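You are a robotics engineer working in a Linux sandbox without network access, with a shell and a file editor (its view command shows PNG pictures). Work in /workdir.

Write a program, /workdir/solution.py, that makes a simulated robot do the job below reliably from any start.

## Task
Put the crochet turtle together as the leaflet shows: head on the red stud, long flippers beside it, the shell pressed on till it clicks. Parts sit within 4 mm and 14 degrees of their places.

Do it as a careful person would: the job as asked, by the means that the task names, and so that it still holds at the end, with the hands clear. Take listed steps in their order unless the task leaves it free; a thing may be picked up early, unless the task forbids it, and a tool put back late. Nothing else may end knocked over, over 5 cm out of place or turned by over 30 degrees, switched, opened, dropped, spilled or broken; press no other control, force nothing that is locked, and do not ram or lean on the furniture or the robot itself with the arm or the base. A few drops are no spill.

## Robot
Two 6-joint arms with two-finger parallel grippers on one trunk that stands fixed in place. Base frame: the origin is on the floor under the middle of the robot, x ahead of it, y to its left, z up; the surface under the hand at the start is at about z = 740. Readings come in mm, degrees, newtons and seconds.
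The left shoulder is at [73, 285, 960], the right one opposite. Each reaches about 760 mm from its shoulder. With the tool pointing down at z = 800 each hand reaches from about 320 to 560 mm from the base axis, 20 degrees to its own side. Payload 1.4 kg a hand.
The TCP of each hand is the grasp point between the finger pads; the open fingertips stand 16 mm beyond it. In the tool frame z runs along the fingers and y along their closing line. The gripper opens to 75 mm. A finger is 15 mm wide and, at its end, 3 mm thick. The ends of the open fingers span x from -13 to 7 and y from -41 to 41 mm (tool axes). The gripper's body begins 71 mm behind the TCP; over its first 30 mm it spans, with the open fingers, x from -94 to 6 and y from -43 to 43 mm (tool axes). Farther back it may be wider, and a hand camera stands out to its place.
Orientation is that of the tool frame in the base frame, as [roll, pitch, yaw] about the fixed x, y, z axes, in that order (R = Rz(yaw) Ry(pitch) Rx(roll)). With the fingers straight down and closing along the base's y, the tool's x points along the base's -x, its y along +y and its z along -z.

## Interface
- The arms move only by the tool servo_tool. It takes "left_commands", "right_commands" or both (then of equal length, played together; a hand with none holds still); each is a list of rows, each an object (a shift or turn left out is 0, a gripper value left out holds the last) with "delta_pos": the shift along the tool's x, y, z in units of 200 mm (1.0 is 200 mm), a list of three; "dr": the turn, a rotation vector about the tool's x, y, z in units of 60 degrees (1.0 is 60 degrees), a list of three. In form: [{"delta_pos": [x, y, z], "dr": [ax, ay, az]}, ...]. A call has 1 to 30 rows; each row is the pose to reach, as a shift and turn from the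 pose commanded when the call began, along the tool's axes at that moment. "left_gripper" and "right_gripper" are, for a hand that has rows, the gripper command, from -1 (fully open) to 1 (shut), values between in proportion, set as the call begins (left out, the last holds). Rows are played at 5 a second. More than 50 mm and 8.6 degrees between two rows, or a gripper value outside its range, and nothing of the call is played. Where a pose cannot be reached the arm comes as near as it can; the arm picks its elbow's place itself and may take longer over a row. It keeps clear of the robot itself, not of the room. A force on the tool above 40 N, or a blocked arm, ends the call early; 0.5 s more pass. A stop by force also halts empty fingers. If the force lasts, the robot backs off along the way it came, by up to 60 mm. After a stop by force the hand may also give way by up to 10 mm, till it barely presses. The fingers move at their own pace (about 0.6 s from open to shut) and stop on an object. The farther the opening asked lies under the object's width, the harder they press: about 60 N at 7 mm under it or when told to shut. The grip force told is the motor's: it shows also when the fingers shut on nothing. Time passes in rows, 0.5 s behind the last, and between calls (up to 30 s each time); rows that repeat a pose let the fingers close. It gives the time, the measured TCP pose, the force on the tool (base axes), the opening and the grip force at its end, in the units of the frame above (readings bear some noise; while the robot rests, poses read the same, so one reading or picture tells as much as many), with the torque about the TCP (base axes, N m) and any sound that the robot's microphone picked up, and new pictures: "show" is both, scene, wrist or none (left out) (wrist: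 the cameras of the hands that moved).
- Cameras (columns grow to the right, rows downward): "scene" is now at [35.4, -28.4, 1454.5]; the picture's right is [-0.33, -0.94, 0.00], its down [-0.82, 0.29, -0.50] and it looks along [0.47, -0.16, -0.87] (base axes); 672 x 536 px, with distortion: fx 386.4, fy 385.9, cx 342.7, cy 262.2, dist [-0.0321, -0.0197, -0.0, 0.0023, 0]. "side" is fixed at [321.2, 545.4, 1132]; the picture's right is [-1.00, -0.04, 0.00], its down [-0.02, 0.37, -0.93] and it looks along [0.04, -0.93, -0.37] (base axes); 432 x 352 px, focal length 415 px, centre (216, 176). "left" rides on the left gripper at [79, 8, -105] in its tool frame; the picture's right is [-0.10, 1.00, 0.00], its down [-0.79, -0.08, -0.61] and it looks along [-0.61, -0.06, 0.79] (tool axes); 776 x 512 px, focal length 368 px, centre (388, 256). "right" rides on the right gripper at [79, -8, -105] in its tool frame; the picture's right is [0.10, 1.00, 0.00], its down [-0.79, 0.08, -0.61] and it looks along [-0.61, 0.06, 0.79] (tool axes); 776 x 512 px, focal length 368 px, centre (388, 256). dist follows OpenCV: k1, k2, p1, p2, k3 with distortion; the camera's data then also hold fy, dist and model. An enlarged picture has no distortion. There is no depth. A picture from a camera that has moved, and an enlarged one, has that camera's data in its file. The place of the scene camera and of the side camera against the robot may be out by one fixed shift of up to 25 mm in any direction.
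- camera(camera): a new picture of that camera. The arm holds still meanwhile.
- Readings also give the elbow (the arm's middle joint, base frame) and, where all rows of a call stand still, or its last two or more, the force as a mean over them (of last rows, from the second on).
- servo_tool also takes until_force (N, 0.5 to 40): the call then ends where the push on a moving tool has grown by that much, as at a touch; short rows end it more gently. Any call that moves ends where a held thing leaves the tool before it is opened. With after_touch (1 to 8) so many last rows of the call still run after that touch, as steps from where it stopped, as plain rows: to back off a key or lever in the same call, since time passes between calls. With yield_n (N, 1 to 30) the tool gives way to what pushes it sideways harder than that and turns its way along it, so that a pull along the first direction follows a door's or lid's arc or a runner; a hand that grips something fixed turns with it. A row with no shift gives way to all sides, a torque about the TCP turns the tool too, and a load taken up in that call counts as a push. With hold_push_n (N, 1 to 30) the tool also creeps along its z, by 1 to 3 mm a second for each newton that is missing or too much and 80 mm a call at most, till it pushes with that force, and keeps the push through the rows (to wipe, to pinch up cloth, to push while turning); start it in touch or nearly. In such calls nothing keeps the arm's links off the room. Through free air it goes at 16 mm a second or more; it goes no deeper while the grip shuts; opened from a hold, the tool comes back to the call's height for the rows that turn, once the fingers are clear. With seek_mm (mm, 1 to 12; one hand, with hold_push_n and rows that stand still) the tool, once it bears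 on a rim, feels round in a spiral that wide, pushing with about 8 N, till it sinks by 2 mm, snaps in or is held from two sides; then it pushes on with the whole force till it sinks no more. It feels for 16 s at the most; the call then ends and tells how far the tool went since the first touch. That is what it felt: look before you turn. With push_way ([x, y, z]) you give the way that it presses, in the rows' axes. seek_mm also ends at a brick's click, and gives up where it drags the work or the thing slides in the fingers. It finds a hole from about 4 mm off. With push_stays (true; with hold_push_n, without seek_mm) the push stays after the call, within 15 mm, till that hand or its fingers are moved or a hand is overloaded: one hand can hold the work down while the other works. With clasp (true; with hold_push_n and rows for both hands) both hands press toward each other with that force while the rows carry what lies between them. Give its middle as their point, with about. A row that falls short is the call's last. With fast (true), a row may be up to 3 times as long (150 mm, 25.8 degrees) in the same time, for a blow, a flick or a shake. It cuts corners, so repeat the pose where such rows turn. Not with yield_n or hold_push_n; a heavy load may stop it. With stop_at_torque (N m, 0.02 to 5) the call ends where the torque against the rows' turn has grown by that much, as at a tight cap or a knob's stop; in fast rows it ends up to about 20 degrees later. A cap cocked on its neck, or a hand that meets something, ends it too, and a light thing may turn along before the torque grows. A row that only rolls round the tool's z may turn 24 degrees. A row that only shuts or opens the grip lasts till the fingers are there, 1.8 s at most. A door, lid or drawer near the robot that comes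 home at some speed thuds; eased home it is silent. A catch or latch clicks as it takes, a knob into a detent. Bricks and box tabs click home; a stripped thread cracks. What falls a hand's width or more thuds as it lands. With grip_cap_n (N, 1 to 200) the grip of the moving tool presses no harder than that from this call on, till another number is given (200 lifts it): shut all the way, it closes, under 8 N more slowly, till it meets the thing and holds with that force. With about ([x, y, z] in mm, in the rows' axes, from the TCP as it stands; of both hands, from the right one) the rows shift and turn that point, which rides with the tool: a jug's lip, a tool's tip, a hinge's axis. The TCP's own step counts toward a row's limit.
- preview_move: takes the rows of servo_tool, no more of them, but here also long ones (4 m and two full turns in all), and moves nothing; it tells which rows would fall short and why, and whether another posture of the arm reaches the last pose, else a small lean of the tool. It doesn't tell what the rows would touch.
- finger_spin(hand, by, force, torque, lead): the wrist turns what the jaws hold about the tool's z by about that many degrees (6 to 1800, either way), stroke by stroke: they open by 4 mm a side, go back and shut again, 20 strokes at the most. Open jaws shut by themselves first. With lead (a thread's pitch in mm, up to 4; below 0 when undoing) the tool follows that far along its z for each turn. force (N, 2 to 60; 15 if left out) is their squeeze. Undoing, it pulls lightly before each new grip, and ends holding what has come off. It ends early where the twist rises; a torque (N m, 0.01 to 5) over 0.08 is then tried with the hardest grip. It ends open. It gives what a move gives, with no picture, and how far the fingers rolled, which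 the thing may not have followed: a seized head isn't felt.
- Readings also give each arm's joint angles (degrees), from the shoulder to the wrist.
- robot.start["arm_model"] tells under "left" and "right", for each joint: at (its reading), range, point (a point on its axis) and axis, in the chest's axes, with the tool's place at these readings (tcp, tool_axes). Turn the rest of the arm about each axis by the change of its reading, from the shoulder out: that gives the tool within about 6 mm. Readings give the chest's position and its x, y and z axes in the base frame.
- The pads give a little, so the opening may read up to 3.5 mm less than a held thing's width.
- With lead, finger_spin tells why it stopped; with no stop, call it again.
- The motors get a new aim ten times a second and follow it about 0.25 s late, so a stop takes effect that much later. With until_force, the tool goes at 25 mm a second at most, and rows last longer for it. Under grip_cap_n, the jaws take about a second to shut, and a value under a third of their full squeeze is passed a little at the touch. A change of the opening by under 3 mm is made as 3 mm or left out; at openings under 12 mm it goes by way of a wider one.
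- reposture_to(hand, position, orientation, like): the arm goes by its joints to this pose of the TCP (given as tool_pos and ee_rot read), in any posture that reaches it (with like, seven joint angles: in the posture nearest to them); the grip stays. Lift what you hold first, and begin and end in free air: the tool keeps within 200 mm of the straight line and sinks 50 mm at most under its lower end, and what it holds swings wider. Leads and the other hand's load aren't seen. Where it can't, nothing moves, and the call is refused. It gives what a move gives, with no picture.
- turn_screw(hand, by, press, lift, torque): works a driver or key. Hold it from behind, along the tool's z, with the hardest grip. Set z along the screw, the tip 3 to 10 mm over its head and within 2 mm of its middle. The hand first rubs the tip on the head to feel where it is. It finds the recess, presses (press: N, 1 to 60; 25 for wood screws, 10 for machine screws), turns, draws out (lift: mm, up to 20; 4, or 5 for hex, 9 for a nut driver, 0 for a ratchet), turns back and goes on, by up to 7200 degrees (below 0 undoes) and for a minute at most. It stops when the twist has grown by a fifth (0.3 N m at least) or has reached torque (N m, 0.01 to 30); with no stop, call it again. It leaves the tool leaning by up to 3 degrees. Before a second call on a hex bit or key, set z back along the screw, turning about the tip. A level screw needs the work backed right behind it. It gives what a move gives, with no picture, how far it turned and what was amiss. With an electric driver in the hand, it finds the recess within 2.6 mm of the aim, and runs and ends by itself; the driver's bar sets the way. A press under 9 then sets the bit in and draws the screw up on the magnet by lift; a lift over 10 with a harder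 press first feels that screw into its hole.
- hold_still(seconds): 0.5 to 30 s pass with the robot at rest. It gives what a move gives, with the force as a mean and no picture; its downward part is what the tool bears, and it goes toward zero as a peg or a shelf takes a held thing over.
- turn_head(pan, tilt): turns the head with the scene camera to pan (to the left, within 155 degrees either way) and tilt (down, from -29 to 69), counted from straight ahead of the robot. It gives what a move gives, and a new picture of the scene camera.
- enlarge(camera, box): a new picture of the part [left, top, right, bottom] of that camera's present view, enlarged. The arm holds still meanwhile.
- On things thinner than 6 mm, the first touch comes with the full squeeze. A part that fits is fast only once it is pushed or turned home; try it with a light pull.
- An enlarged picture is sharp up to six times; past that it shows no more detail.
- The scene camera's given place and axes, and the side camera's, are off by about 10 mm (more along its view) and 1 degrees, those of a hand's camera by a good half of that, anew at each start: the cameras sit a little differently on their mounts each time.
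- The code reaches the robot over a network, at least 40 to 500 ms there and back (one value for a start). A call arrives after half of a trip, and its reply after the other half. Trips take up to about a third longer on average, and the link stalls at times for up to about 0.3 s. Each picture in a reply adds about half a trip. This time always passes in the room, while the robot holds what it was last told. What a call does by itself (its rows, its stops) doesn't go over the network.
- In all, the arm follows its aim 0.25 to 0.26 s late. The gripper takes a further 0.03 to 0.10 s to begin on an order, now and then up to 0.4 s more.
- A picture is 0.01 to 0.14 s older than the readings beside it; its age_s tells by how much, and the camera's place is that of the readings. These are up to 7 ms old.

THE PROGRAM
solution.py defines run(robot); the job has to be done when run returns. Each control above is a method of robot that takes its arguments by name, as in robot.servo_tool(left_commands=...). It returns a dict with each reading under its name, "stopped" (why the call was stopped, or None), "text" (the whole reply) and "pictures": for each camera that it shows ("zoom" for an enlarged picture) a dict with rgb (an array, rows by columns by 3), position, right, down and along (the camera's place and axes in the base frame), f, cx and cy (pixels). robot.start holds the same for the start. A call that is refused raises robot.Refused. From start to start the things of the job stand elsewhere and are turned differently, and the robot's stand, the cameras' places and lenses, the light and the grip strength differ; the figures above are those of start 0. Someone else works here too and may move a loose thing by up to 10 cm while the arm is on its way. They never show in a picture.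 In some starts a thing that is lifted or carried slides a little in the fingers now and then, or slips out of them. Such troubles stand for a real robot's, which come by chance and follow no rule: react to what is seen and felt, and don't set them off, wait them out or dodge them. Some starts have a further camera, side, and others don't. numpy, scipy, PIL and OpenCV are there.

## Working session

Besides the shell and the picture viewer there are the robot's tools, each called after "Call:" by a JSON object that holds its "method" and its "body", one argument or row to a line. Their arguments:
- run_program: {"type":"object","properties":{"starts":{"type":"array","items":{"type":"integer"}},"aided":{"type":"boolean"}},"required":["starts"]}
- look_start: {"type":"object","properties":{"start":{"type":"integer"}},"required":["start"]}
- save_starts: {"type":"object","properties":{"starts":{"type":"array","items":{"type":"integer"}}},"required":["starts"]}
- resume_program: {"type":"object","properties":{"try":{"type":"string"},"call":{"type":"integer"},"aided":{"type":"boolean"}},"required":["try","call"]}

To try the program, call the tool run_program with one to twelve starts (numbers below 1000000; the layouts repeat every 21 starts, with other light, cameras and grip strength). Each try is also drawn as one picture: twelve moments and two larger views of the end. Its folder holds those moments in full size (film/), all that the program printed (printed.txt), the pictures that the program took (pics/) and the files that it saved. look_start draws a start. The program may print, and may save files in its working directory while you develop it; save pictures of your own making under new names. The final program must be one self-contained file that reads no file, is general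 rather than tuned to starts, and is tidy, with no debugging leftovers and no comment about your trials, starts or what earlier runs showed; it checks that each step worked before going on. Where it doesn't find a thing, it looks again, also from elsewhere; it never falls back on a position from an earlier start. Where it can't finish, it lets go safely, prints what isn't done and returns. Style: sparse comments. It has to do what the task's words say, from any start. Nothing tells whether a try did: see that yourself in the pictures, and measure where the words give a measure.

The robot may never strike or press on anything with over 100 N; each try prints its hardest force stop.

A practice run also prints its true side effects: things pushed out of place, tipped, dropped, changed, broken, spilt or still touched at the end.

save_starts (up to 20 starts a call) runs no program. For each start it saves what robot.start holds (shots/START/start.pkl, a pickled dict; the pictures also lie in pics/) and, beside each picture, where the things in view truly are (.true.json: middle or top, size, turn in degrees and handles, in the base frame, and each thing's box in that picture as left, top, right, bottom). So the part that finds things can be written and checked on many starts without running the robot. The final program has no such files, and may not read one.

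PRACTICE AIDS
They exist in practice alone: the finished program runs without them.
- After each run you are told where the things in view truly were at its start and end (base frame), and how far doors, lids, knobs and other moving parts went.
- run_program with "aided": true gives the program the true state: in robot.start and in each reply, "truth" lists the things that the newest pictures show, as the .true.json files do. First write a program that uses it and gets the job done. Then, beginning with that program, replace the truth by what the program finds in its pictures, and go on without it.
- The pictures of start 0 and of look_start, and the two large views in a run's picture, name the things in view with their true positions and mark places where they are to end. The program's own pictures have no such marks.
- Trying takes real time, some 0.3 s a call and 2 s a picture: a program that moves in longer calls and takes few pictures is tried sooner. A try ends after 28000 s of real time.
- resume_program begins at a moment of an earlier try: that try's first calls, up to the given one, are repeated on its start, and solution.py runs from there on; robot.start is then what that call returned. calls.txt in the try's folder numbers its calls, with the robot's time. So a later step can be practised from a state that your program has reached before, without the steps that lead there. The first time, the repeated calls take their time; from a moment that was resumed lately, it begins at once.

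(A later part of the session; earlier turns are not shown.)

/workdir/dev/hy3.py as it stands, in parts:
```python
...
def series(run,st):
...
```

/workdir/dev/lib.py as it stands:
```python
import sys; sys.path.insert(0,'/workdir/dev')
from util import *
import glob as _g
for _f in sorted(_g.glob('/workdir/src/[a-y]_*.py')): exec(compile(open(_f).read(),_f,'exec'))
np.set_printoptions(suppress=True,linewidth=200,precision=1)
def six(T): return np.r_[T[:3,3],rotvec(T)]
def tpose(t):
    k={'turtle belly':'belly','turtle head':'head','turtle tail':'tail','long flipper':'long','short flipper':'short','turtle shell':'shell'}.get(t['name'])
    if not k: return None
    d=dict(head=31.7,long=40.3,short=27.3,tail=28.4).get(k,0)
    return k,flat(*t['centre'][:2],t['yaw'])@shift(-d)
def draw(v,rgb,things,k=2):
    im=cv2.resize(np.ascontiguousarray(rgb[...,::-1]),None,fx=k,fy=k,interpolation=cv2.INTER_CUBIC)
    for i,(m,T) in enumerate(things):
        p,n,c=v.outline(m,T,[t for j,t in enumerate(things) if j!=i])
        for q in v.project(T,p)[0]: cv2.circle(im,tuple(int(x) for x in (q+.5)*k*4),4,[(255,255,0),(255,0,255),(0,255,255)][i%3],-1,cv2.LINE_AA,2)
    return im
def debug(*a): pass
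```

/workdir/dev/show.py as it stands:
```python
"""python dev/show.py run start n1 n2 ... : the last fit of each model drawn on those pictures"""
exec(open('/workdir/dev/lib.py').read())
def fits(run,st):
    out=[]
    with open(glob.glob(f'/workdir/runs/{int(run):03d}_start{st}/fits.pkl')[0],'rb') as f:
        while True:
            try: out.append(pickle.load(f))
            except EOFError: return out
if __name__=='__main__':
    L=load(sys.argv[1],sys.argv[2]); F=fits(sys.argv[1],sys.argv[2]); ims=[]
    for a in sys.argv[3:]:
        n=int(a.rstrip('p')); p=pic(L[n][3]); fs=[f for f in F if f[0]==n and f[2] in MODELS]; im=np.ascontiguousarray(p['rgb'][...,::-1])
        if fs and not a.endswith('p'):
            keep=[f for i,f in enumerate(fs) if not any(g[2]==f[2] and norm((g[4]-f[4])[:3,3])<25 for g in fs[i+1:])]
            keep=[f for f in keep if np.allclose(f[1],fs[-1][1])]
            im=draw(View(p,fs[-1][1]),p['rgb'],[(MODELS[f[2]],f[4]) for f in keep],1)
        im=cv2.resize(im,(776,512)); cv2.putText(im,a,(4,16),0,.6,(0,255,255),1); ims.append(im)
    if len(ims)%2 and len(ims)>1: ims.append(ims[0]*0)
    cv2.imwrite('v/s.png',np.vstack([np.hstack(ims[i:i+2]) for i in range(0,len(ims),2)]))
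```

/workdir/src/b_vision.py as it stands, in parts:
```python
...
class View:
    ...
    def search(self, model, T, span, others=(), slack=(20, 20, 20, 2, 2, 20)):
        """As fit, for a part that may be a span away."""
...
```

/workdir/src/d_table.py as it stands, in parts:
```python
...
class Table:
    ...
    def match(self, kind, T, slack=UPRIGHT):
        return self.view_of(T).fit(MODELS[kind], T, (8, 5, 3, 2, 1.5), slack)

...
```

```bash
cd /workdir && f=runs/015_start47; grep -E "MOVE|step|see|MISSED|inspect|Trouble|load|SLID" $f/printed.txt | cut -c1-150 | awk '/\(.head., 0\)$/{p=1} p' | head -100
```

```text
[59] MOVE right ('head', 0, 0, 0) [370.5 -20. ] -17 ('head', 0)
[69]    load 0.65 [-1.4 -0.6  0.3 -0.6  0.4 -0.1] 40.9
[72]    load 0.65 [ 0.3  0.1 -1.  -0.8 -0.6 -0. ] 40.9
[72]   see 0.84 eye [-3.  -4.3 36.6 -0.3 -0.5 -1.9] belly [ 3.2  2.3 -0.7 -0.3 -0.2  1.5]
[75]    load 0.55 [-0.5 -0.2  1.5 -1.1  1.   0.1] 40.9
[75]   see 0.87 eye [ 0.4 -0.9 17.9 -1.5  0.9  0.2] belly [-0.4  0.7 -0.3  0.2 -0.  -0. ]
[76]    step [-0.2  0.1 15.2] [-2.1, -0.9, -0.1]
[77]    step [ 0.1  0.1 15.4] [7.0, 3.2, 0.0]
[78]    step [-0.2  0.  14.7] [0.2, -0.1, 3.1]
[79]    step [-0.  -0.1 14.8] [1.0, -0.4, 2.5]
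[80]    load 0.58 [ 0.1 -0.1  0.9 -3.   1.1 -0.1] 40.9
[80]   see 0.88 eye [ 0.1  0.1 15.8 -4.4  2.1  0.3] belly [ 0.  -0.2 -0.  -0.  -0.1 -0.1]
[81]    step [ 0.3 -0.1 15.6] [-0.8, 0.7, 3.0]
[82]    step [ 0.2  0.  15.4] [1.2, 0.3, 3.1]
[83]    step [ 0.2  0.  15.3] [1.2, -0.1, 3.7]
[84]    step [ 0.1  0.  15.1] [2.4, 0.6, 4.6]
[85]    load 0.56 [-0.2 -0.2  1.  -0.5  1.   0.4] 40.9
[85]   see 0.86 eye [-0.   0.1 16.3 -4.9  3.1  0.7] belly [ 0.  -0.1 -0.2  0.1 -0.1  0.1]
[86]    step [ 0.1 -0.2 16. ] [2.5, 0.5, 3.0]
[87]    step [ 0.2 -0.2 16. ] [1.3, 0.0, 2.1]
[88]    step [ 0.3 -0.3 15.7] [0.1, 0.7, 2.9]
[89]    step [-0.2  0.3 15.7] [-1.2, -1.1, 2.6]
[90]    load 0.56 [ 0.1  0.  -0.  -0.2  0.1  0.1] 40.9
[90]   see 0.89 eye [ 0.1  0.2 15.7 -5.1  3.2  0.8] belly [-0.2  0.1 -0.  -0.   0.  -0.1]
[91]    step [ 0.1  0.1 15.5] [2.0, 0.7, 2.8]
[92]    step [-0.2  0.2 15. ] [-3.3, -1.8, 0.5]
[93]    step [ 0.8 -0.3 15.1] [-2.9, -0.9, 1.7]
[94]    step [ 0.1  0.2 14.6] [-3.3, -2.8, 3.2]
[95]    load 0.6 [-0.2 -0.1  1.2  0.2  1.1  0.2] 40.9
[95]   see 0.86 eye [ 0.   0.2 16.1 -5.   4.6  1. ] belly [-0.  -0.  -0.3 -0.1 -0.   0. ]
[95]  MISSED
[102]    load 0.61 [ 0.1  0.1 -0.2 -1.6 -0.1 -0.1] 40.9
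[102]   see 0.87 eye [-1.3 -0.1 15.9 -1.9  0.2 -0.1] belly [ 0.7 -0.1  0.8 -0.1  0.  -0. ]
[105]    load 0.66 [ 0.2  0.  -0.4 -0.3  0.1  0.2] 40.9
[105]   see 0.88 eye [-0.5  0.5 16.8 -2.3  0.3  0.1] belly [ 0.2 -0.2 -0.1  0.1  0.1  0. ]
[106]    step [ 0.8  0.2 16.7] [0.8, -0.1, -0.3]
[107]    step [ 2.2  1.  15.9] [6.5, 3.7, -0.8]
[108]    step [ 1.1  1.3 15.3] [3.1, 1.2, 1.8]
[109]    step [ 1.2  0.9 15.3] [2.0, 2.0, 2.1]
[110]    load 0.62 [ 0.  -0.1  0.3 -0.5  0.1  0.1] 40.9
[110]   see 0.88 eye [ 0.8  1.9 16.  -1.6 -0.3  0.1] belly [ 0.2 -0.7 -0.5 -0.1 -0.1 -0.1]
[111]    step [ 1.5  1.6 16.1] [2.6, 1.4, 1.4]
[112]    step [ 1.5  0.7 15.8] [0.9, 0.4, 1.6]
[113]    step [ 1.   1.1 15.6] [2.5, 1.2, 1.6]
[114]    step [ 0.9  1.1 15.5] [1.9, 1.7, 1.9]
[115]    load 0.62 [ 0.1  0.1  0.   0.9  0.1 -0.3] 40.9
[115]   see 0.86 eye [ 0.8  1.6 15.5  0.5 -0.8 -0.2] belly [-0.  -0.3 -0.  -0.2  0.  -0. ]
[116]    step [ 1.1  0.9 15.4] [2.2, 1.2, 2.1]
[117]    step [ 1.   0.6 15.3] [1.9, 1.7, 1.7]
[118]    step [ 1.1  0.2 15.3] [3.3, 1.3, 1.6]
[119]    step [ 0.7  0.5 15.3] [1.9, 1.4, 3.0]
[120]    load 0.62 [ 0.6  0.2 -0.7 -0.1  1.5  0.2] 40.9
[120]   see 0.88 eye [ 1.1  1.4 14.3  1.4  0.2 -0.1] belly [ 0.  -0.5  0.3  0.1  0.   0. ]
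[121]    step [-3.6 -1.8 13.1] [1.1, 0.3, 1.8]
[122]    step [-4.1 -2.4 12.1] [-1.7, 0.0, 1.5]
[123]    step [-4.2 -1.8 12.4] [-2.2, -0.9, 2.3]
[124]    step [-4.3 -1.4 12.2] [-3.2, -1.5, 2.8]
[125]    load 0.56 [-0.1 -0.1  0.5  2.2  0.6  0. ] 40.9
[125]   see 0.88 eye [-3.  -3.1 12.9  2.1  2.3  0.3] belly [-0.7  0.5 -0.2 -0.1 -0.1 -0.1]
[125]  MISSED
[130]    load 0.61 [ 0.5  0.3 -1.   1.  -0.9 -0.2] 40.9
[130]   see 0.88 eye [ 0.9  1.5 17.6  0.4 -1.   0.7] belly [-0.1 -0.1 -0.   0.2 -0.  -0.9]
[132]    load 0.6 [ 0.  -0.  -0.2  1.  -0.   0.1] 40.9
[132]   see 0.86 eye [-0.   0.6 15.4  1.2 -1.   0.8] belly [ 0.2  0.1  0.2  0.2  0.1 -0.1]
[133]    step [-0.1  0.7 14. ] [0.5, 0.1, 0.7]
[134]    step [-0.5  0.1 11.5] [-0.4, -0.7, 0.2]
[135]    step [-0.5  0.1 11.3] [-2.0, -1.6, 1.5]
[136]    step [-0.4 -0.2  8.1] [-0.1, 0.0, 0.7]
[137]    load 0.51 [-0.5 -0.1  1.2  0.5  0.8  0.1] 40.9
[137]   see 0.89 eye [-1.1 -0.4  9.2  1.8 -0.1  1. ] belly [ 0.4 -0.2  0.1 -0.2 -0.1 -0.1]
[138]    step [-1.5 -0.8  7.5] [-1.2, -1.0, 0.0]
[139]    load 0.51 [ 0.4  0.1 -1.1  1.9 -0.8  0.1] 40.9
[139]   see 0.88 eye [-1.1 -0.6  6.2  3.6 -0.7  1.1] belly [ 0.4 -0.4  0.2  0.  -0.1 -0. ]
[143]  inspect ('head', 0) 0.73 0.48 [ 0.4  0.4  0.  -0.6  0.2  1.9]
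[146] MOVE left ('long', 0, 0, 0) [369.1 -22.1] -18 ('long', 54)
[157]    load 0.83 [-1.8  1.  -0.3  1.3  0.1 -0.5] 31.0
[160]    SLID 0.65 [ 0.1  0.1 -0.2  4.2  0.1 -0.6] 31.0
[160]   see 0.73 eye [ 6.3  5.1 34.3  3.7  0.1 -2.6] belly [ 2.  -8.5  2.   0.1  0.2  2.5]
[163]    load 0.7 [-0.3  0.2  0.6  0.5  0.3 -0.3] 31.0
[163]   see 0.84 eye [-0.2  1.1 16.   1.4  0.1 -1. ] belly [ 0.2 -0.1  0.3  0.2  0.1  0. ]
[164]    step [-0.  -0.1 16.1] [-0.9, 1.0, 0.8]
[165]    step [ 1.7 -1.2 14.9] [-0.3, 0.9, 0.5]
[166]    step [ 0.9 -0.5 11.7] [1.5, -0.7, 0.7]
[167]    step [ 0.9 -0.5 11.7] [3.4, -1.8, 0.7]
[168]    load 0.71 [-0.   0.1  0.4  0.7  0.4  0. ] 31.0
[168]   see 0.85 eye [ 0.5 -0.9 12.1  0.9 -0.  -1.1] belly [-0.2 -0.2  0.2 -0.   0.4  0.2]
[169]    step [ 0.9 -0.4 12. ] [2.1, -1.2, 0.5]
[170]    step [ 0.7 -0.5 11.9] [2.0, -0.5, 1.3]
[171]    step [ 0.8 -0.3 12. ] [-0.2, 0.4, 1.4]
[172]    step [ 0.3 -0.6 11.8] [1.9, -2.0, 0.8]
[173]    load 0.71 [ 0.1  0.   0.1  0.2  0.2 -0.1] 31.0
[173]   see 0.84 eye [ 0.4 -0.7 12.1  0.3 -0.3 -1. ] belly [-0.5 -0.3 -0.1 -0.1  0.1 -0.1]
[174]    step [ 0.5 -0.6 12. ] [3.2, -0.4, 0.9]
[175]    step [ 0.4 -0.6 12. ] [1.8, -0.3, 1.3]
[176]    step [ 0.5 -0.4 11.8] [2.3, -1.0, 1.8]
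[177]    step [-1.7  1.4  9.1] [1.7, -0.6, 0.7]
[178]    load 0.69 [ 0.  -0.   0.5  0.3  0.5  0. ] 31.0
[178]   see 0.83 eye [-0.9  1.7  9.8  0.8  0.5 -0.8] belly [-0.   0.6 -0.3 -0.  -0.2  0. ]
[179]    step [-1.8  0.6  9.7] [-1.1, 1.5, 1.3]
[180]    step [-1.7  0.8  8.4] [-0.9, 1.0, 0.0]
```

```bash
cd /workdir && cat > dev/sz.py <<'E'
import re,sys,glob,numpy as np,collections
Z=collections.defaultdict(list); I=collections.defaultdict(list); Ld=collections.defaultdict(list)
for run in sys.argv[1:]:
  for d in sorted(glob.glob(f'runs/{int(run):03d}_start*')):
    kind=None; acc=None; n=0
    for l in open(d+'/printed.txt'):
        m=re.search(r"sight (\w+) (\w+) ([\d.]+) .* z ([-\d.]+) tilt",l)
        if m and float(m[3])>.5: Z[m[2]].append(float(m[4]))
        m=re.search(r"inspect \('(\w+)', [-\d]+\) \S+ \S+ \[([^\]]*)\]",l)
        if m: I[m[1]].append(np.array(m[2].split(),float))
        m=re.search(r"MOVE (\w+) \('(\w+)'",l)
        if m:
            if n: Ld[kind].append(acc)
            kind=m[2]; acc=np.zeros(6); n=0
        m=re.search(r"(load|SLID) \S+ \[([^\]]*)\]",l)
        if m and n<3: acc=acc+np.array(m[2].split(),float); n+=1
np.set_printoptions(precision=1,suppress=True)
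for k in Z: print(k,'sight z',np.round(np.mean(Z[k]),1),np.round(np.std(Z[k]),1),len(Z[k]))
for k in I: print(k,'inspect',np.mean(I[k],0),np.std(I[k],0))
for k in Ld: print(k,'load',np.mean(Ld[k],0),np.std(Ld[k],0))
E
python dev/sz.py 15; python dev/show.py 015 47 80p 80 139p 139
```

```text
belly sight z 0.9 2.3 29
short sight z 1.6 2.0 40
head sight z 2.1 1.4 14
long sight z 2.0 2.0 36
tail sight z 0.8 2.6 26
shell sight z -0.2 0.6 14
head inspect [-0.2  0.2  0.  -0.4 -0.1 -0.3] [0.7 0.4 0.7 0.9 0.6 2.1]
long inspect [-0.8 -0.2  1.1 -0.1  0.7 -0.1] [0.5 0.4 1.1 0.9 0.7 1.7]
short inspect [-0.1 -0.   0.8  0.6 -0.  -0.8] [0.4 0.4 0.6 0.7 0.6 2.1]
tail inspect [-0.4  0.3  0.8  0.2  0.7 -1.4] [0.4 0.4 0.9 0.8 1.  1.7]
short load [-0.8  0.   0.5  0.3  0.9 -0.2] [1.1 0.7 1.1 1.5 0.8 1.1]
belly load [-0.1 -0.1 -0.1  0.  -0.   0.1] [0.5 0.3 0.1 0.1 0.1 0.2]
head load [-1.4 -0.2  1.2  0.5  1.3 -0.2] [0.7 0.6 1.3 1.8 0.9 0.3]
long load [-0.4  0.1 -0.1  0.5  0.5 -0.1] [0.9 0.7 0.9 1.9 0.6 0.4]
tail load [-0.9  0.  -0.2  0.9 -0.2  0.2] [1.2 1.3 1.3 1.1 2.9 1.1]
shell load [-0.4 -0.6 -0.6  0.4  0.1 -0.9] [0. 0. 0. 0. 0. 0.]
```

View /workdir/v/s.png

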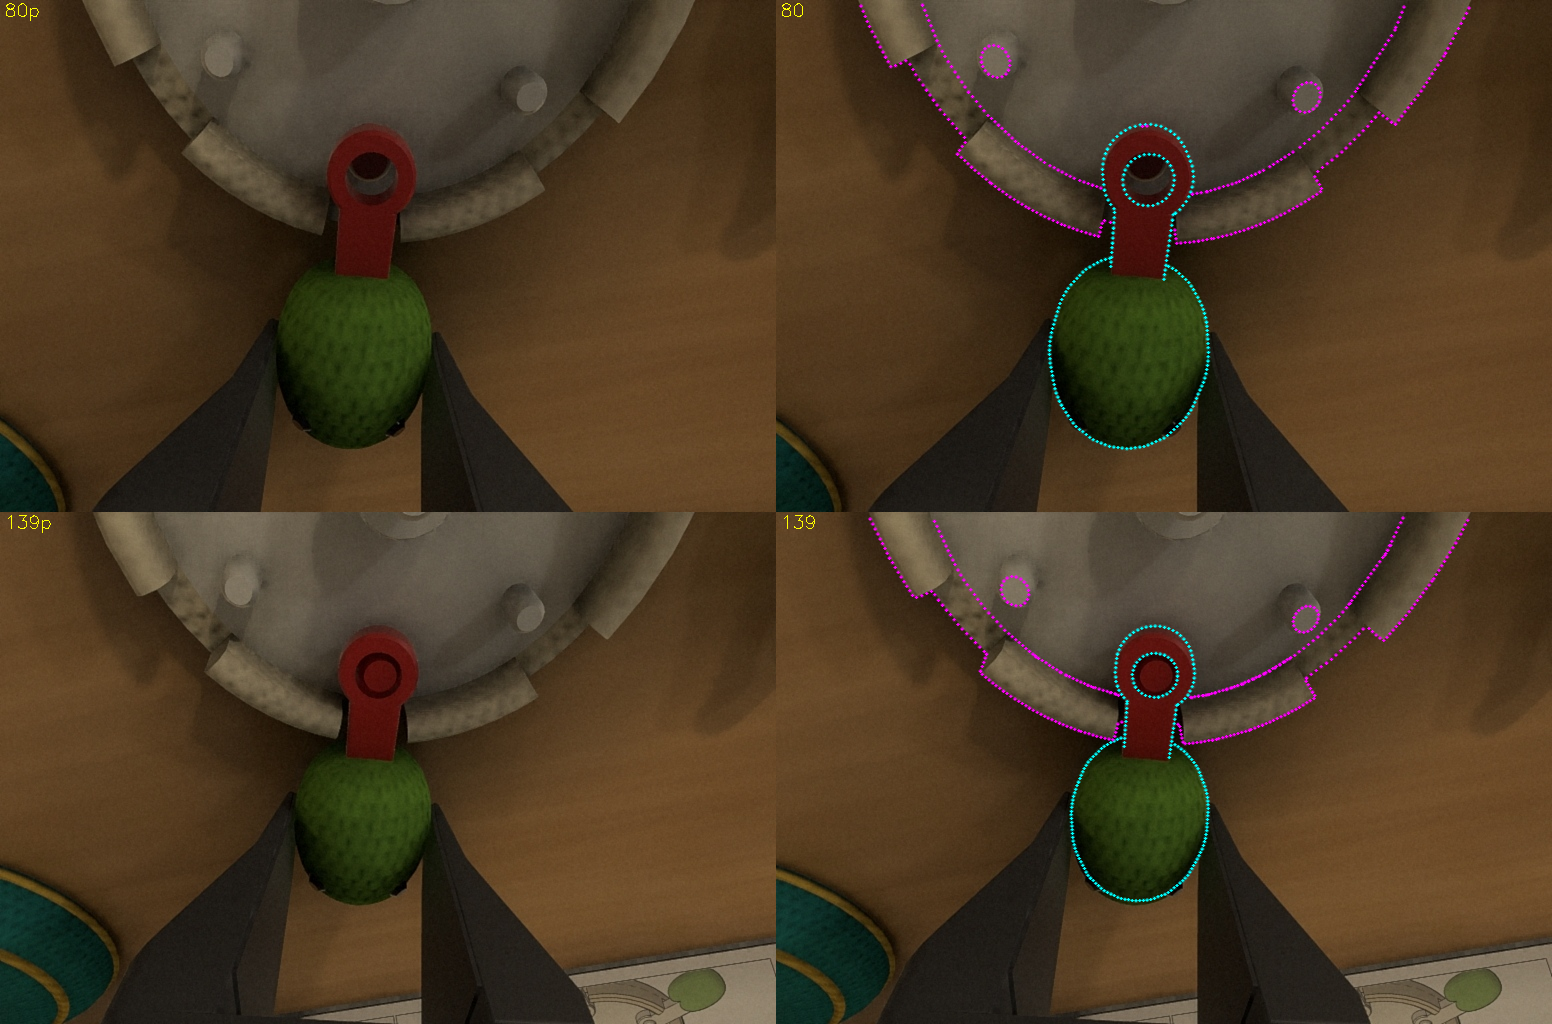

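```bash
cd /workdir && cat > dev/eye.py <<'E'
import re,sys,glob,numpy as np,collections
E=collections.defaultdict(list); S=collections.defaultdict(list)
for run in sys.argv[1:]:
  for d in sorted(glob.glob(f'runs/{int(run):03d}_start*')):
    prev=None
    for l in open(d+'/printed.txt'):
        m=re.search(r"MOVE (\w+) \('(\w+)'",l)
        if m: kind=(m[2],m[1][0]); prev=None
        m=re.search(r"see \S+ eye \[([^\]]*)\]",l)
        if m:
            v=np.array(m[1].split(),float)
            if v[2]<10 and np.hypot(*v[:2])<3: E[kind].append(v[:3])
            if prev is not None and last=='step' and abs(prev[2]-v[2])<.7 and 10<v[2]<17: S[kind].append(v[:3])
            prev=v
        if ' step ' in l: last='step'
        elif 'see' in l or 'MISS' in l: last=''
np.set_printoptions(precision=1,suppress=True,linewidth=200)
for k in sorted(E): print(k,'in',len(E[k]),np.mean(E[k],0),np.std(E[k],0),'| stalled',len(S[k]),np.mean(S[k],0) if S[k] else '',np.std(S[k],0) if S[k] else '')
E
python dev/eye.py 15; echo; python dev/eye.py 12 13 14
```

```text
('head', 'r') in 8 [-0.9 -0.1  7.3] [0.6 0.5 1.4] | stalled 5 [ 0.3  0.7 15.8] [0.3 0.7 0.3]
('long', 'l') in 11 [-0.6  0.3  7.8] [0.4 0.7 1.8] | stalled 1 [ 0.4 -0.7 12.1] [0. 0. 0.]
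('long', 'r') in 9 [-0.5 -0.5  7.5] [0.4 0.6 1. ] | stalled 2 [ 0.8  0.6 11.9] [0.2 0.1 0. ]
('short', 'l') in 7 [-1.   0.   7.1] [0.3 0.3 1.5] | stalled 0  
('short', 'r') in 11 [-0.4  0.1  8.1] [0.3 0.2 1. ] | stalled 0  
('tail', 'r') in 8 [-0.9  0.1  7.6] [0.3 0.4 1. ] | stalled 2 [ 0.7 -1.1 12.8] [0.2 0.1 0.1]
```

```bash
cd /workdir && export OMP_NUM_THREADS=1 OPENBLAS_NUM_THREADS=1; cat > dev/wound.py <<'E'
import sys,re,glob
run=sys.argv[1]; sys.argv=sys.argv[:1]
exec(open('/workdir/dev/hy3.py').read())
for d in sorted(glob.glob(f'runs/{int(run):03d}_start*')):
    st=d.split('start')[1]; S=series(run,st); by={s['n']:i for i,s in enumerate(S)}; cur=[]; print('==',st)
    for l in open(d+'/printed.txt'):
        m=re.search(r"MOVE (\w+) \('(\w+)'",l)
        if m: kind=m[1][0]+m[2]
        m=re.search(r'\[(\d+)\]    step \[([^\]]*)\]',l)
        if m:
            i=by[int(m[1])]; v=np.array(m[2].split(),float)
            if not cur: l0=(S[i-1]['aim']-S[i-1]['R'])[:3,3]
            w=(S[i]['aim']-S[i]['R'])[:3,3]-l0
            cur.append('%.0f(%.0f,%.0f)'%(v[2],np.hypot(*w[:2]),-w[2]))
        if cur and any(k in l for k in('MISSED','inspect','press','Trouble')): print('%-6s'%kind[:5],'MISS' if 'MISSED' in l else 'ok  ',' '.join(cur)); cur=[]
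E
python dev/wound.py 15
```

```text
Traceback (most recent call last):
  File "/workdir/dev/wound.py", line 4, in <module>
    for d in sorted(glob.glob(f'runs/{int(run):03d}_start*')):
                                      ~~~^^^^^
TypeError: int() argument must be a string, a bytes-like object or a real number, not 'function'
```

```bash
cd /workdir && export OMP_NUM_THREADS=1 OPENBLAS_NUM_THREADS=1; sed -i 's/^run=sys/RN=sys/; s/int(run)/int(RN)/; s/series(run,/series(RN,/' dev/wound.py; python dev/wound.py 15
```

```text
== 20
rhead  MISS 15(1,1) 15(3,4) 15(5,8) 14(6,9) 15(8,9) 15(9,10) 15(11,10) 14(12,11) 15(14,11) 15(15,11) 15(15,11) 15(15,12) 14(17,12) 14(18,13) 14(19,13) 13(18,13)
rhead  ok   16(1,1) 12(1,-0) 9(1,1) 8(1,1) 9(2,1) 9(2,2) 6(2,-0)
llong  ok   16(1,2) 13(1,3) 10(0,4) 8(0,2) 9(1,3) 9(1,3) 8(2,3) 7(2,2)
rlong  ok   13(0,0) 11(1,1) 8(1,2)
rshor  ok   16(2,2) 12(2,2) 9(2,2) 8(2,2)
lshor  ok   15(1,0) 12(1,1) 8(1,0)
rtail  ok   16(1,3) 12(2,3) 9(2,3) 9(2,3)
rshel  MISS 40(1,3) 36(2,2) 35(4,5) 35(5,6) 35(7,6) 35(8,7) 35(9,8) 35(10,8) 36(12,8) 35(13,9) 35(13,9) 35(13,10) 30(11,5) 30(8,4) 26(6,1) 26(4,1)
rtail  ok   14(1,0) 10(1,-1) 6(2,-1)
rshor  ok   18(1,4) 14(1,3) 13(2,6) 12(3,6) 10(2,5) 10(2,5) 10(1,5) 10(1,6) 10(2,6) 9(1,6) 8(1,5)
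rshel  ok   38(1,3) 34(2,3) 33(2,4) 32(2,3) 32(2,4) 30(2,3)
== 43
rhead  ok   15(0,2) 12(0,2) 9(0,3) 8(0,2)
rlong  ok   11(0,-0) 11(1,3) 6(0,0)
llong  ok   13(4,-7) 15(1,-1) 10(1,-3) 9(0,-0) 4(0,-2)
lshor  ok   17(1,2) 15(2,3) 11(2,2) 6(2,0)
rshor  ok   16(1,2) 13(3,3) 11(3,4) 9(2,3) 9(2,3) 8(3,2)
rtail  ok   16(1,3) 12(1,3) 10(1,4) 8(1,2) 9(2,3) 8(3,2)
rshel  MISS 38(1,-1) 36(1,1) 35(2,4) 35(4,6) 36(5,7) 36(7,7) 36(9,8) 35(10,8) 36(12,9) 36(13,9) 36(14,10) 36(15,10) 36(16,11) 36(18,11) 36(19,12) 36(19,12)
rshel  ok   38(1,1) 33(0,0) 31(0,2) 29(1,0)
== 44
rhead  ok   15(2,1) 11(2,1) 7(2,1)
rlong  ok   14(1,1) 11(1,0) 7(1,0)
llong  ok   14(0,2) 12(1,2) 9(1,3) 9(2,3) 8(2,2) 8(2,2)
lshor  ok   14(2,-0) 11(2,-0) 9(1,2) 6(1,0)
rshor  ok   14(0,1) 11(0,1) 8(0,1)
rtail  ok   15(0,-0) 12(1,-0) 8(2,-1)
rshel  ok   39(1,1) 35(1,1) 32(1,1) 30(1,0)
== 46
rhead  ok   16(1,-1) 16(1,2) 15(1,5) 9(2,2) 7(3,-1)
rlong  ok   16(1,3) 14(1,4) 12(2,6) 11(3,6) 12(5,7) 12(6,8) 12(7,8) 12(7,9) 12(9,9) 10(8,8) 10(5,8) 7(3,5)
rlong  ok   15(1,0) 11(2,0) 11(2,3) 11(3,5) 12(4,5) 12(4,6) 12(5,6) 12(5,6) 11(6,5) 7(3,2) 7(1,0)
rshor  ok   15(1,2) 12(1,3) 11(2,5) 11(2,5) 11(2,5) 11(2,6) 11(2,6) 8(3,4)
lshor  ok   16(1,3) 13(1,3) 10(1,4) 10(2,5) 10(2,4) 8(2,4) 8(2,4) 7(2,4) 9(3,4) 9(3,4) 6(4,2)
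rtail  ok   14(0,0) 11(1,1) 8(2,1) 8(2,1)
rshel  ok   39(0,1) 35(1,1) 32(1,2) 30(2,1)
== 47
rhead  MISS 15(0,1) 15(0,4) 15(0,7) 15(0,9) 16(0,9) 15(0,9) 15(1,10) 15(1,10) 16(2,11) 16(2,11) 16(1,11) 16(0,12) 16(1,12) 15(2,12) 15(2,12) 15(2,12)
rhead  MISS 17(1,4) 16(3,6) 15(4,9) 15(6,10) 16(8,11) 16(10,11) 16(11,11) 16(12,12) 15(15,12) 15(16,13) 15(16,13) 15(16,14) 13(12,13) 12(10,12) 12(7,13) 12(5,13)
rhead  ok   14(1,2) 12(1,3) 11(1,5) 8(2,3) 8(3,1)
llong  ok   16(0,4) 15(2,6) 12(3,6) 12(4,6) 12(5,7) 12(6,7) 12(7,8) 12(8,8) 12(8,9) 12(8,9) 12(8,9) 9(7,7) 10(6,8) 8(4,7) 6(2,5)
rlong  ok   16(1,2) 13(2,2) 12(2,5) 10(3,4) 9(3,3) 9(3,3) 8(3,3)
rshor  ok   16(1,3) 12(1,3) 12(1,6) 9(2,3) 7(3,2)
lshor  ok   15(0,2) 15(1,6) 15(1,9) 14(1,9) 15(2,9) 12(2,7) 9(2,4) 6(2,2)
rtail  ok   16(1,1) 11(0,0) 7(1,-0)
rshel  ok   38(1,2) 34(1,2) 31(1,2)
== 48
rhead  ok   17(1,0) 15(1,3) 14(3,4) 8(3,2)
rlong  ok   16(0,3) 13(1,4) 11(0,5) 9(1,3) 9(1,4) 8(2,3)
llong  ok   16(1,2) 16(1,5) 13(1,6) 13(1,7) 12(2,6) 10(2,5) 9(2,5) 9(1,5) 10(2,6) 10(2,7) 8(1,5)
lshor  ok   13(0,0) 11(0,2) 10(1,4) 7(1,2)
rshor  ok   13(1,-1) 11(2,1) 5(2,-1)
rtail  ok   15(1,2) 14(1,4) 12(2,5) 11(3,6) 13(4,7) 13(6,7) 12(7,8) 12(8,8) 13(10,9) 12(11,9) 12(10,9) 13(10,10) 8(7,6) 6(4,3)
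rshor  ok   15(1,1) 11(1,1) 7(1,0)
llong  ok   14(1,-1) 10(2,-0) 6(3,-1)
rshel  ok   37(1,0) 35(2,2) 30(1,1)
```

```bash
cd /workdir && export OMP_NUM_THREADS=1 OPENBLAS_NUM_THREADS=1; grep -H SHORT runs/01[2-5]_start*/printed.txt | cut -c1-330; cat > dev/short.py <<'E'
import sys,re,glob
RNS=sys.argv[1:]; sys.argv=sys.argv[:1]
exec(open('/workdir/dev/hy3.py').read())
for RN in RNS:
  for d in sorted(glob.glob(f'runs/{int(RN):03d}_start*')):
    st=d.split('start')[1]; S=series(RN,st); ns=[int(m[1]) for l in open(d+'/printed.txt') for m in [re.match(r'\[(\d+)\] SHORT',l)] if m]
    ok=[(s['q'][2]+s['lead'][2],s['n']) for s in S if s['n'] not in ns]
    print(st,'least elbow aim w/o short',[(round(a,1),n) for a,n in sorted(ok)[:4]])
    for s in S:
        if s['n'] in ns: print('  ',s['n'],s['h'],'aim q',(s['q']+s['lead']).round(),'read q',s['q'].round(),'ja',s['ja'].round(),'aim-read',(s['aim']-s['R'])[:3,3])
E
python dev/short.py 14 15
```

```text
runs/015_start20/printed.txt:[214] SHORT out of reach, approached as far as the arm can: row 3 (row 3: the arm can't take that pose from this posture; short by 4.0 mm and 0.0 degrees)
runs/015_start20/printed.txt:[225] SHORT out of reach, approached as far as the arm can: row 3 (row 3: the arm can't take that pose from this posture; short by 10.0 mm and 0.0 degrees)
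runs/015_start43/printed.txt:[255] SHORT out of reach, approached as far as the arm can: row 3 (row 3: the arm can't take that pose from this posture; short by 5.0 mm and 0.0 degrees)
runs/015_start43/printed.txt:[257] SHORT out of reach, approached as far as the arm can: row 1 (row 1: the arm can't take that pose from this posture; short by 4.0 mm and 0.0 degrees)
runs/015_start43/printed.txt:[259] SHORT out of reach, approached as far as the arm can: row 1 (row 1: the arm can't take that pose from this posture; short by 5.0 mm and 0.0 degrees)
runs/015_start48/printed.txt:[94] SHORT out of reach, approached as far as the arm can: row 1 (row 1: the arm can't take that pose from this posture; short by 4.0 mm and 0.0 degrees)
runs/015_start48/printed.txt:[95] SHORT out of reach, approached as far as the arm can: row 2 (row 2: joint 4 at its end (1 is at the shoulder); short by 5.0 mm and 0.0 degrees)
runs/015_start48/printed.txt:[101] SHORT out of reach, approached as far as the arm can: row 1 (row 1: the arm can't take that pose from this posture; short by 10.0 mm and 1.0 degrees)
runs/015_start48/printed.txt:[105] SHORT out of reach, approached as far as the arm can: row 4 (row 4: joint 4 at its end (1 is at the shoulder); short by 9.0 mm and 0.0 degrees)
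22 least elbow aim w/o short [(np.float64(4.1), 375), (np.float64(6.2), 369), (np.float64(6.7), 377), (np.float64(8.2), 372)]
24 least elbow aim w/o short [(np.float64(21.3), 295), (np.float64(26.5), 281), (np.float64(26.9), 285), (np.float64(27.0), 286)]
28 least elbow aim w/o short [(np.float64(16.6), 807), (np.float64(18.7), 800), (np.float64(19.7), 805), (np.float64(20.8), 802)]
31 least elbow aim w/o short [(np.float64(32.0), 401), (np.float64(35.6), 399), (np.float64(37.9), 387), (np.float64(38.1), 386)]
20 least elbow aim w/o short [(np.float64(7.9), 217), (np.float64(8.8), 223), (np.float64(11.5), 216), (np.float64(13.6), 219)]
   214 right aim q [ 64.00  82.00   0.00  99.00   1.00 -22.00] read q [ 64.00  80.00   3.00  98.00   1.00 -22.00] ja [ 64.00  80.00  16.00  85.00  90.00 -22.00] aim-read [ 0.79  1.81 -2.86]
   225 right aim q [ 64.00  80.00   0.00 102.00   1.00 -22.00] read q [ 64.00  78.00   4.00  99.00   1.00 -22.00] ja [ 64.00  78.00  18.00  85.00  90.00 -22.00] aim-read [ 0.33 -0.46  7.88]
43 least elbow aim w/o short [(np.float64(0.0), 252), (np.float64(0.0), 254), (np.float64(0.0), 256), (np.float64(0.0), 258)]
   255 left aim q [ -23.00   86.00    0.00   84.00   -2.00 -115.00] read q [ -24.00   84.00    0.00   85.00   -2.00 -115.00] ja [  24.00   83.00   17.00   70.00   92.00  115.00] aim-read [  4.22   1.68 -18.16]
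   257 left aim q [ -23.00   86.00    0.00   83.00   -2.00 -115.00] read q [ -24.00   86.00    0.00   83.00   -2.00 -115.00] ja [  24.00   85.00   15.00   69.00   92.00  115.00] aim-read [ 5.64 -1.20 -1.17]
   259 left aim q [ -23.00   86.00    0.00   83.00   -2.00 -115.00] read q [ -24.00   86.00    0.00   83.00   -2.00 -115.00] ja [  24.00   86.00   14.00   69.00   92.00  115.00] aim-read [ 5.08 -0.65 -1.64]
44 least elbow aim w/o short [(np.float64(33.7), 193), (np.float64(36.6), 177), (np.float64(36.7), 240), (np.float64(36.7), 239)]
46 least elbow aim w/o short [(np.float64(15.6), 256), (np.float64(15.6), 257), (np.float64(21.4), 261), (np.float64(24.3), 262)]
47 least elbow aim w/o short [(np.float64(28.9), 257), (np.float64(31.1), 248), (np.float64(31.3), 255), (np.float64(33.1), 250)]
48 least elbow aim w/o short [(np.float64(0.0), 92), (np.float64(0.0), 99), (np.float64(0.0), 113), (np.float64(0.0), 116)]
   94 right aim q [  64.00   82.00    0.00  100.00    1.00   27.00] read q [ 64.00  79.00   7.00  96.00   0.00  27.00] ja [ 64.00  80.00  20.00  83.00  90.00  27.00] aim-read [ 2.22  9.08  9.62]
   95 right aim q [  64.00   82.00    0.00  100.00    0.00   27.00] read q [ 64.00  80.00   2.00  98.00   0.00  27.00] ja [ 64.00  80.00  16.00  84.00  90.00  27.00] aim-read [-1.77 -0.94 -5.73]
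   101 right aim q [  64.00   79.00    0.00  103.00    1.00   27.00] read q [ 64.00  82.00   3.00  97.00   1.00  27.00] ja [ 64.00  82.00  15.00  84.00  91.00  27.00] aim-read [  0.07   0.21  36.61]
   105 right aim q [  64.00   78.00    0.00  104.00    1.00   27.00] read q [  64.00   78.00    3.00  100.00    1.00   27.00] ja [ 64.00  78.00  17.00  87.00  91.00  27.00] aim-read [  1.50   1.84  12.26]
```

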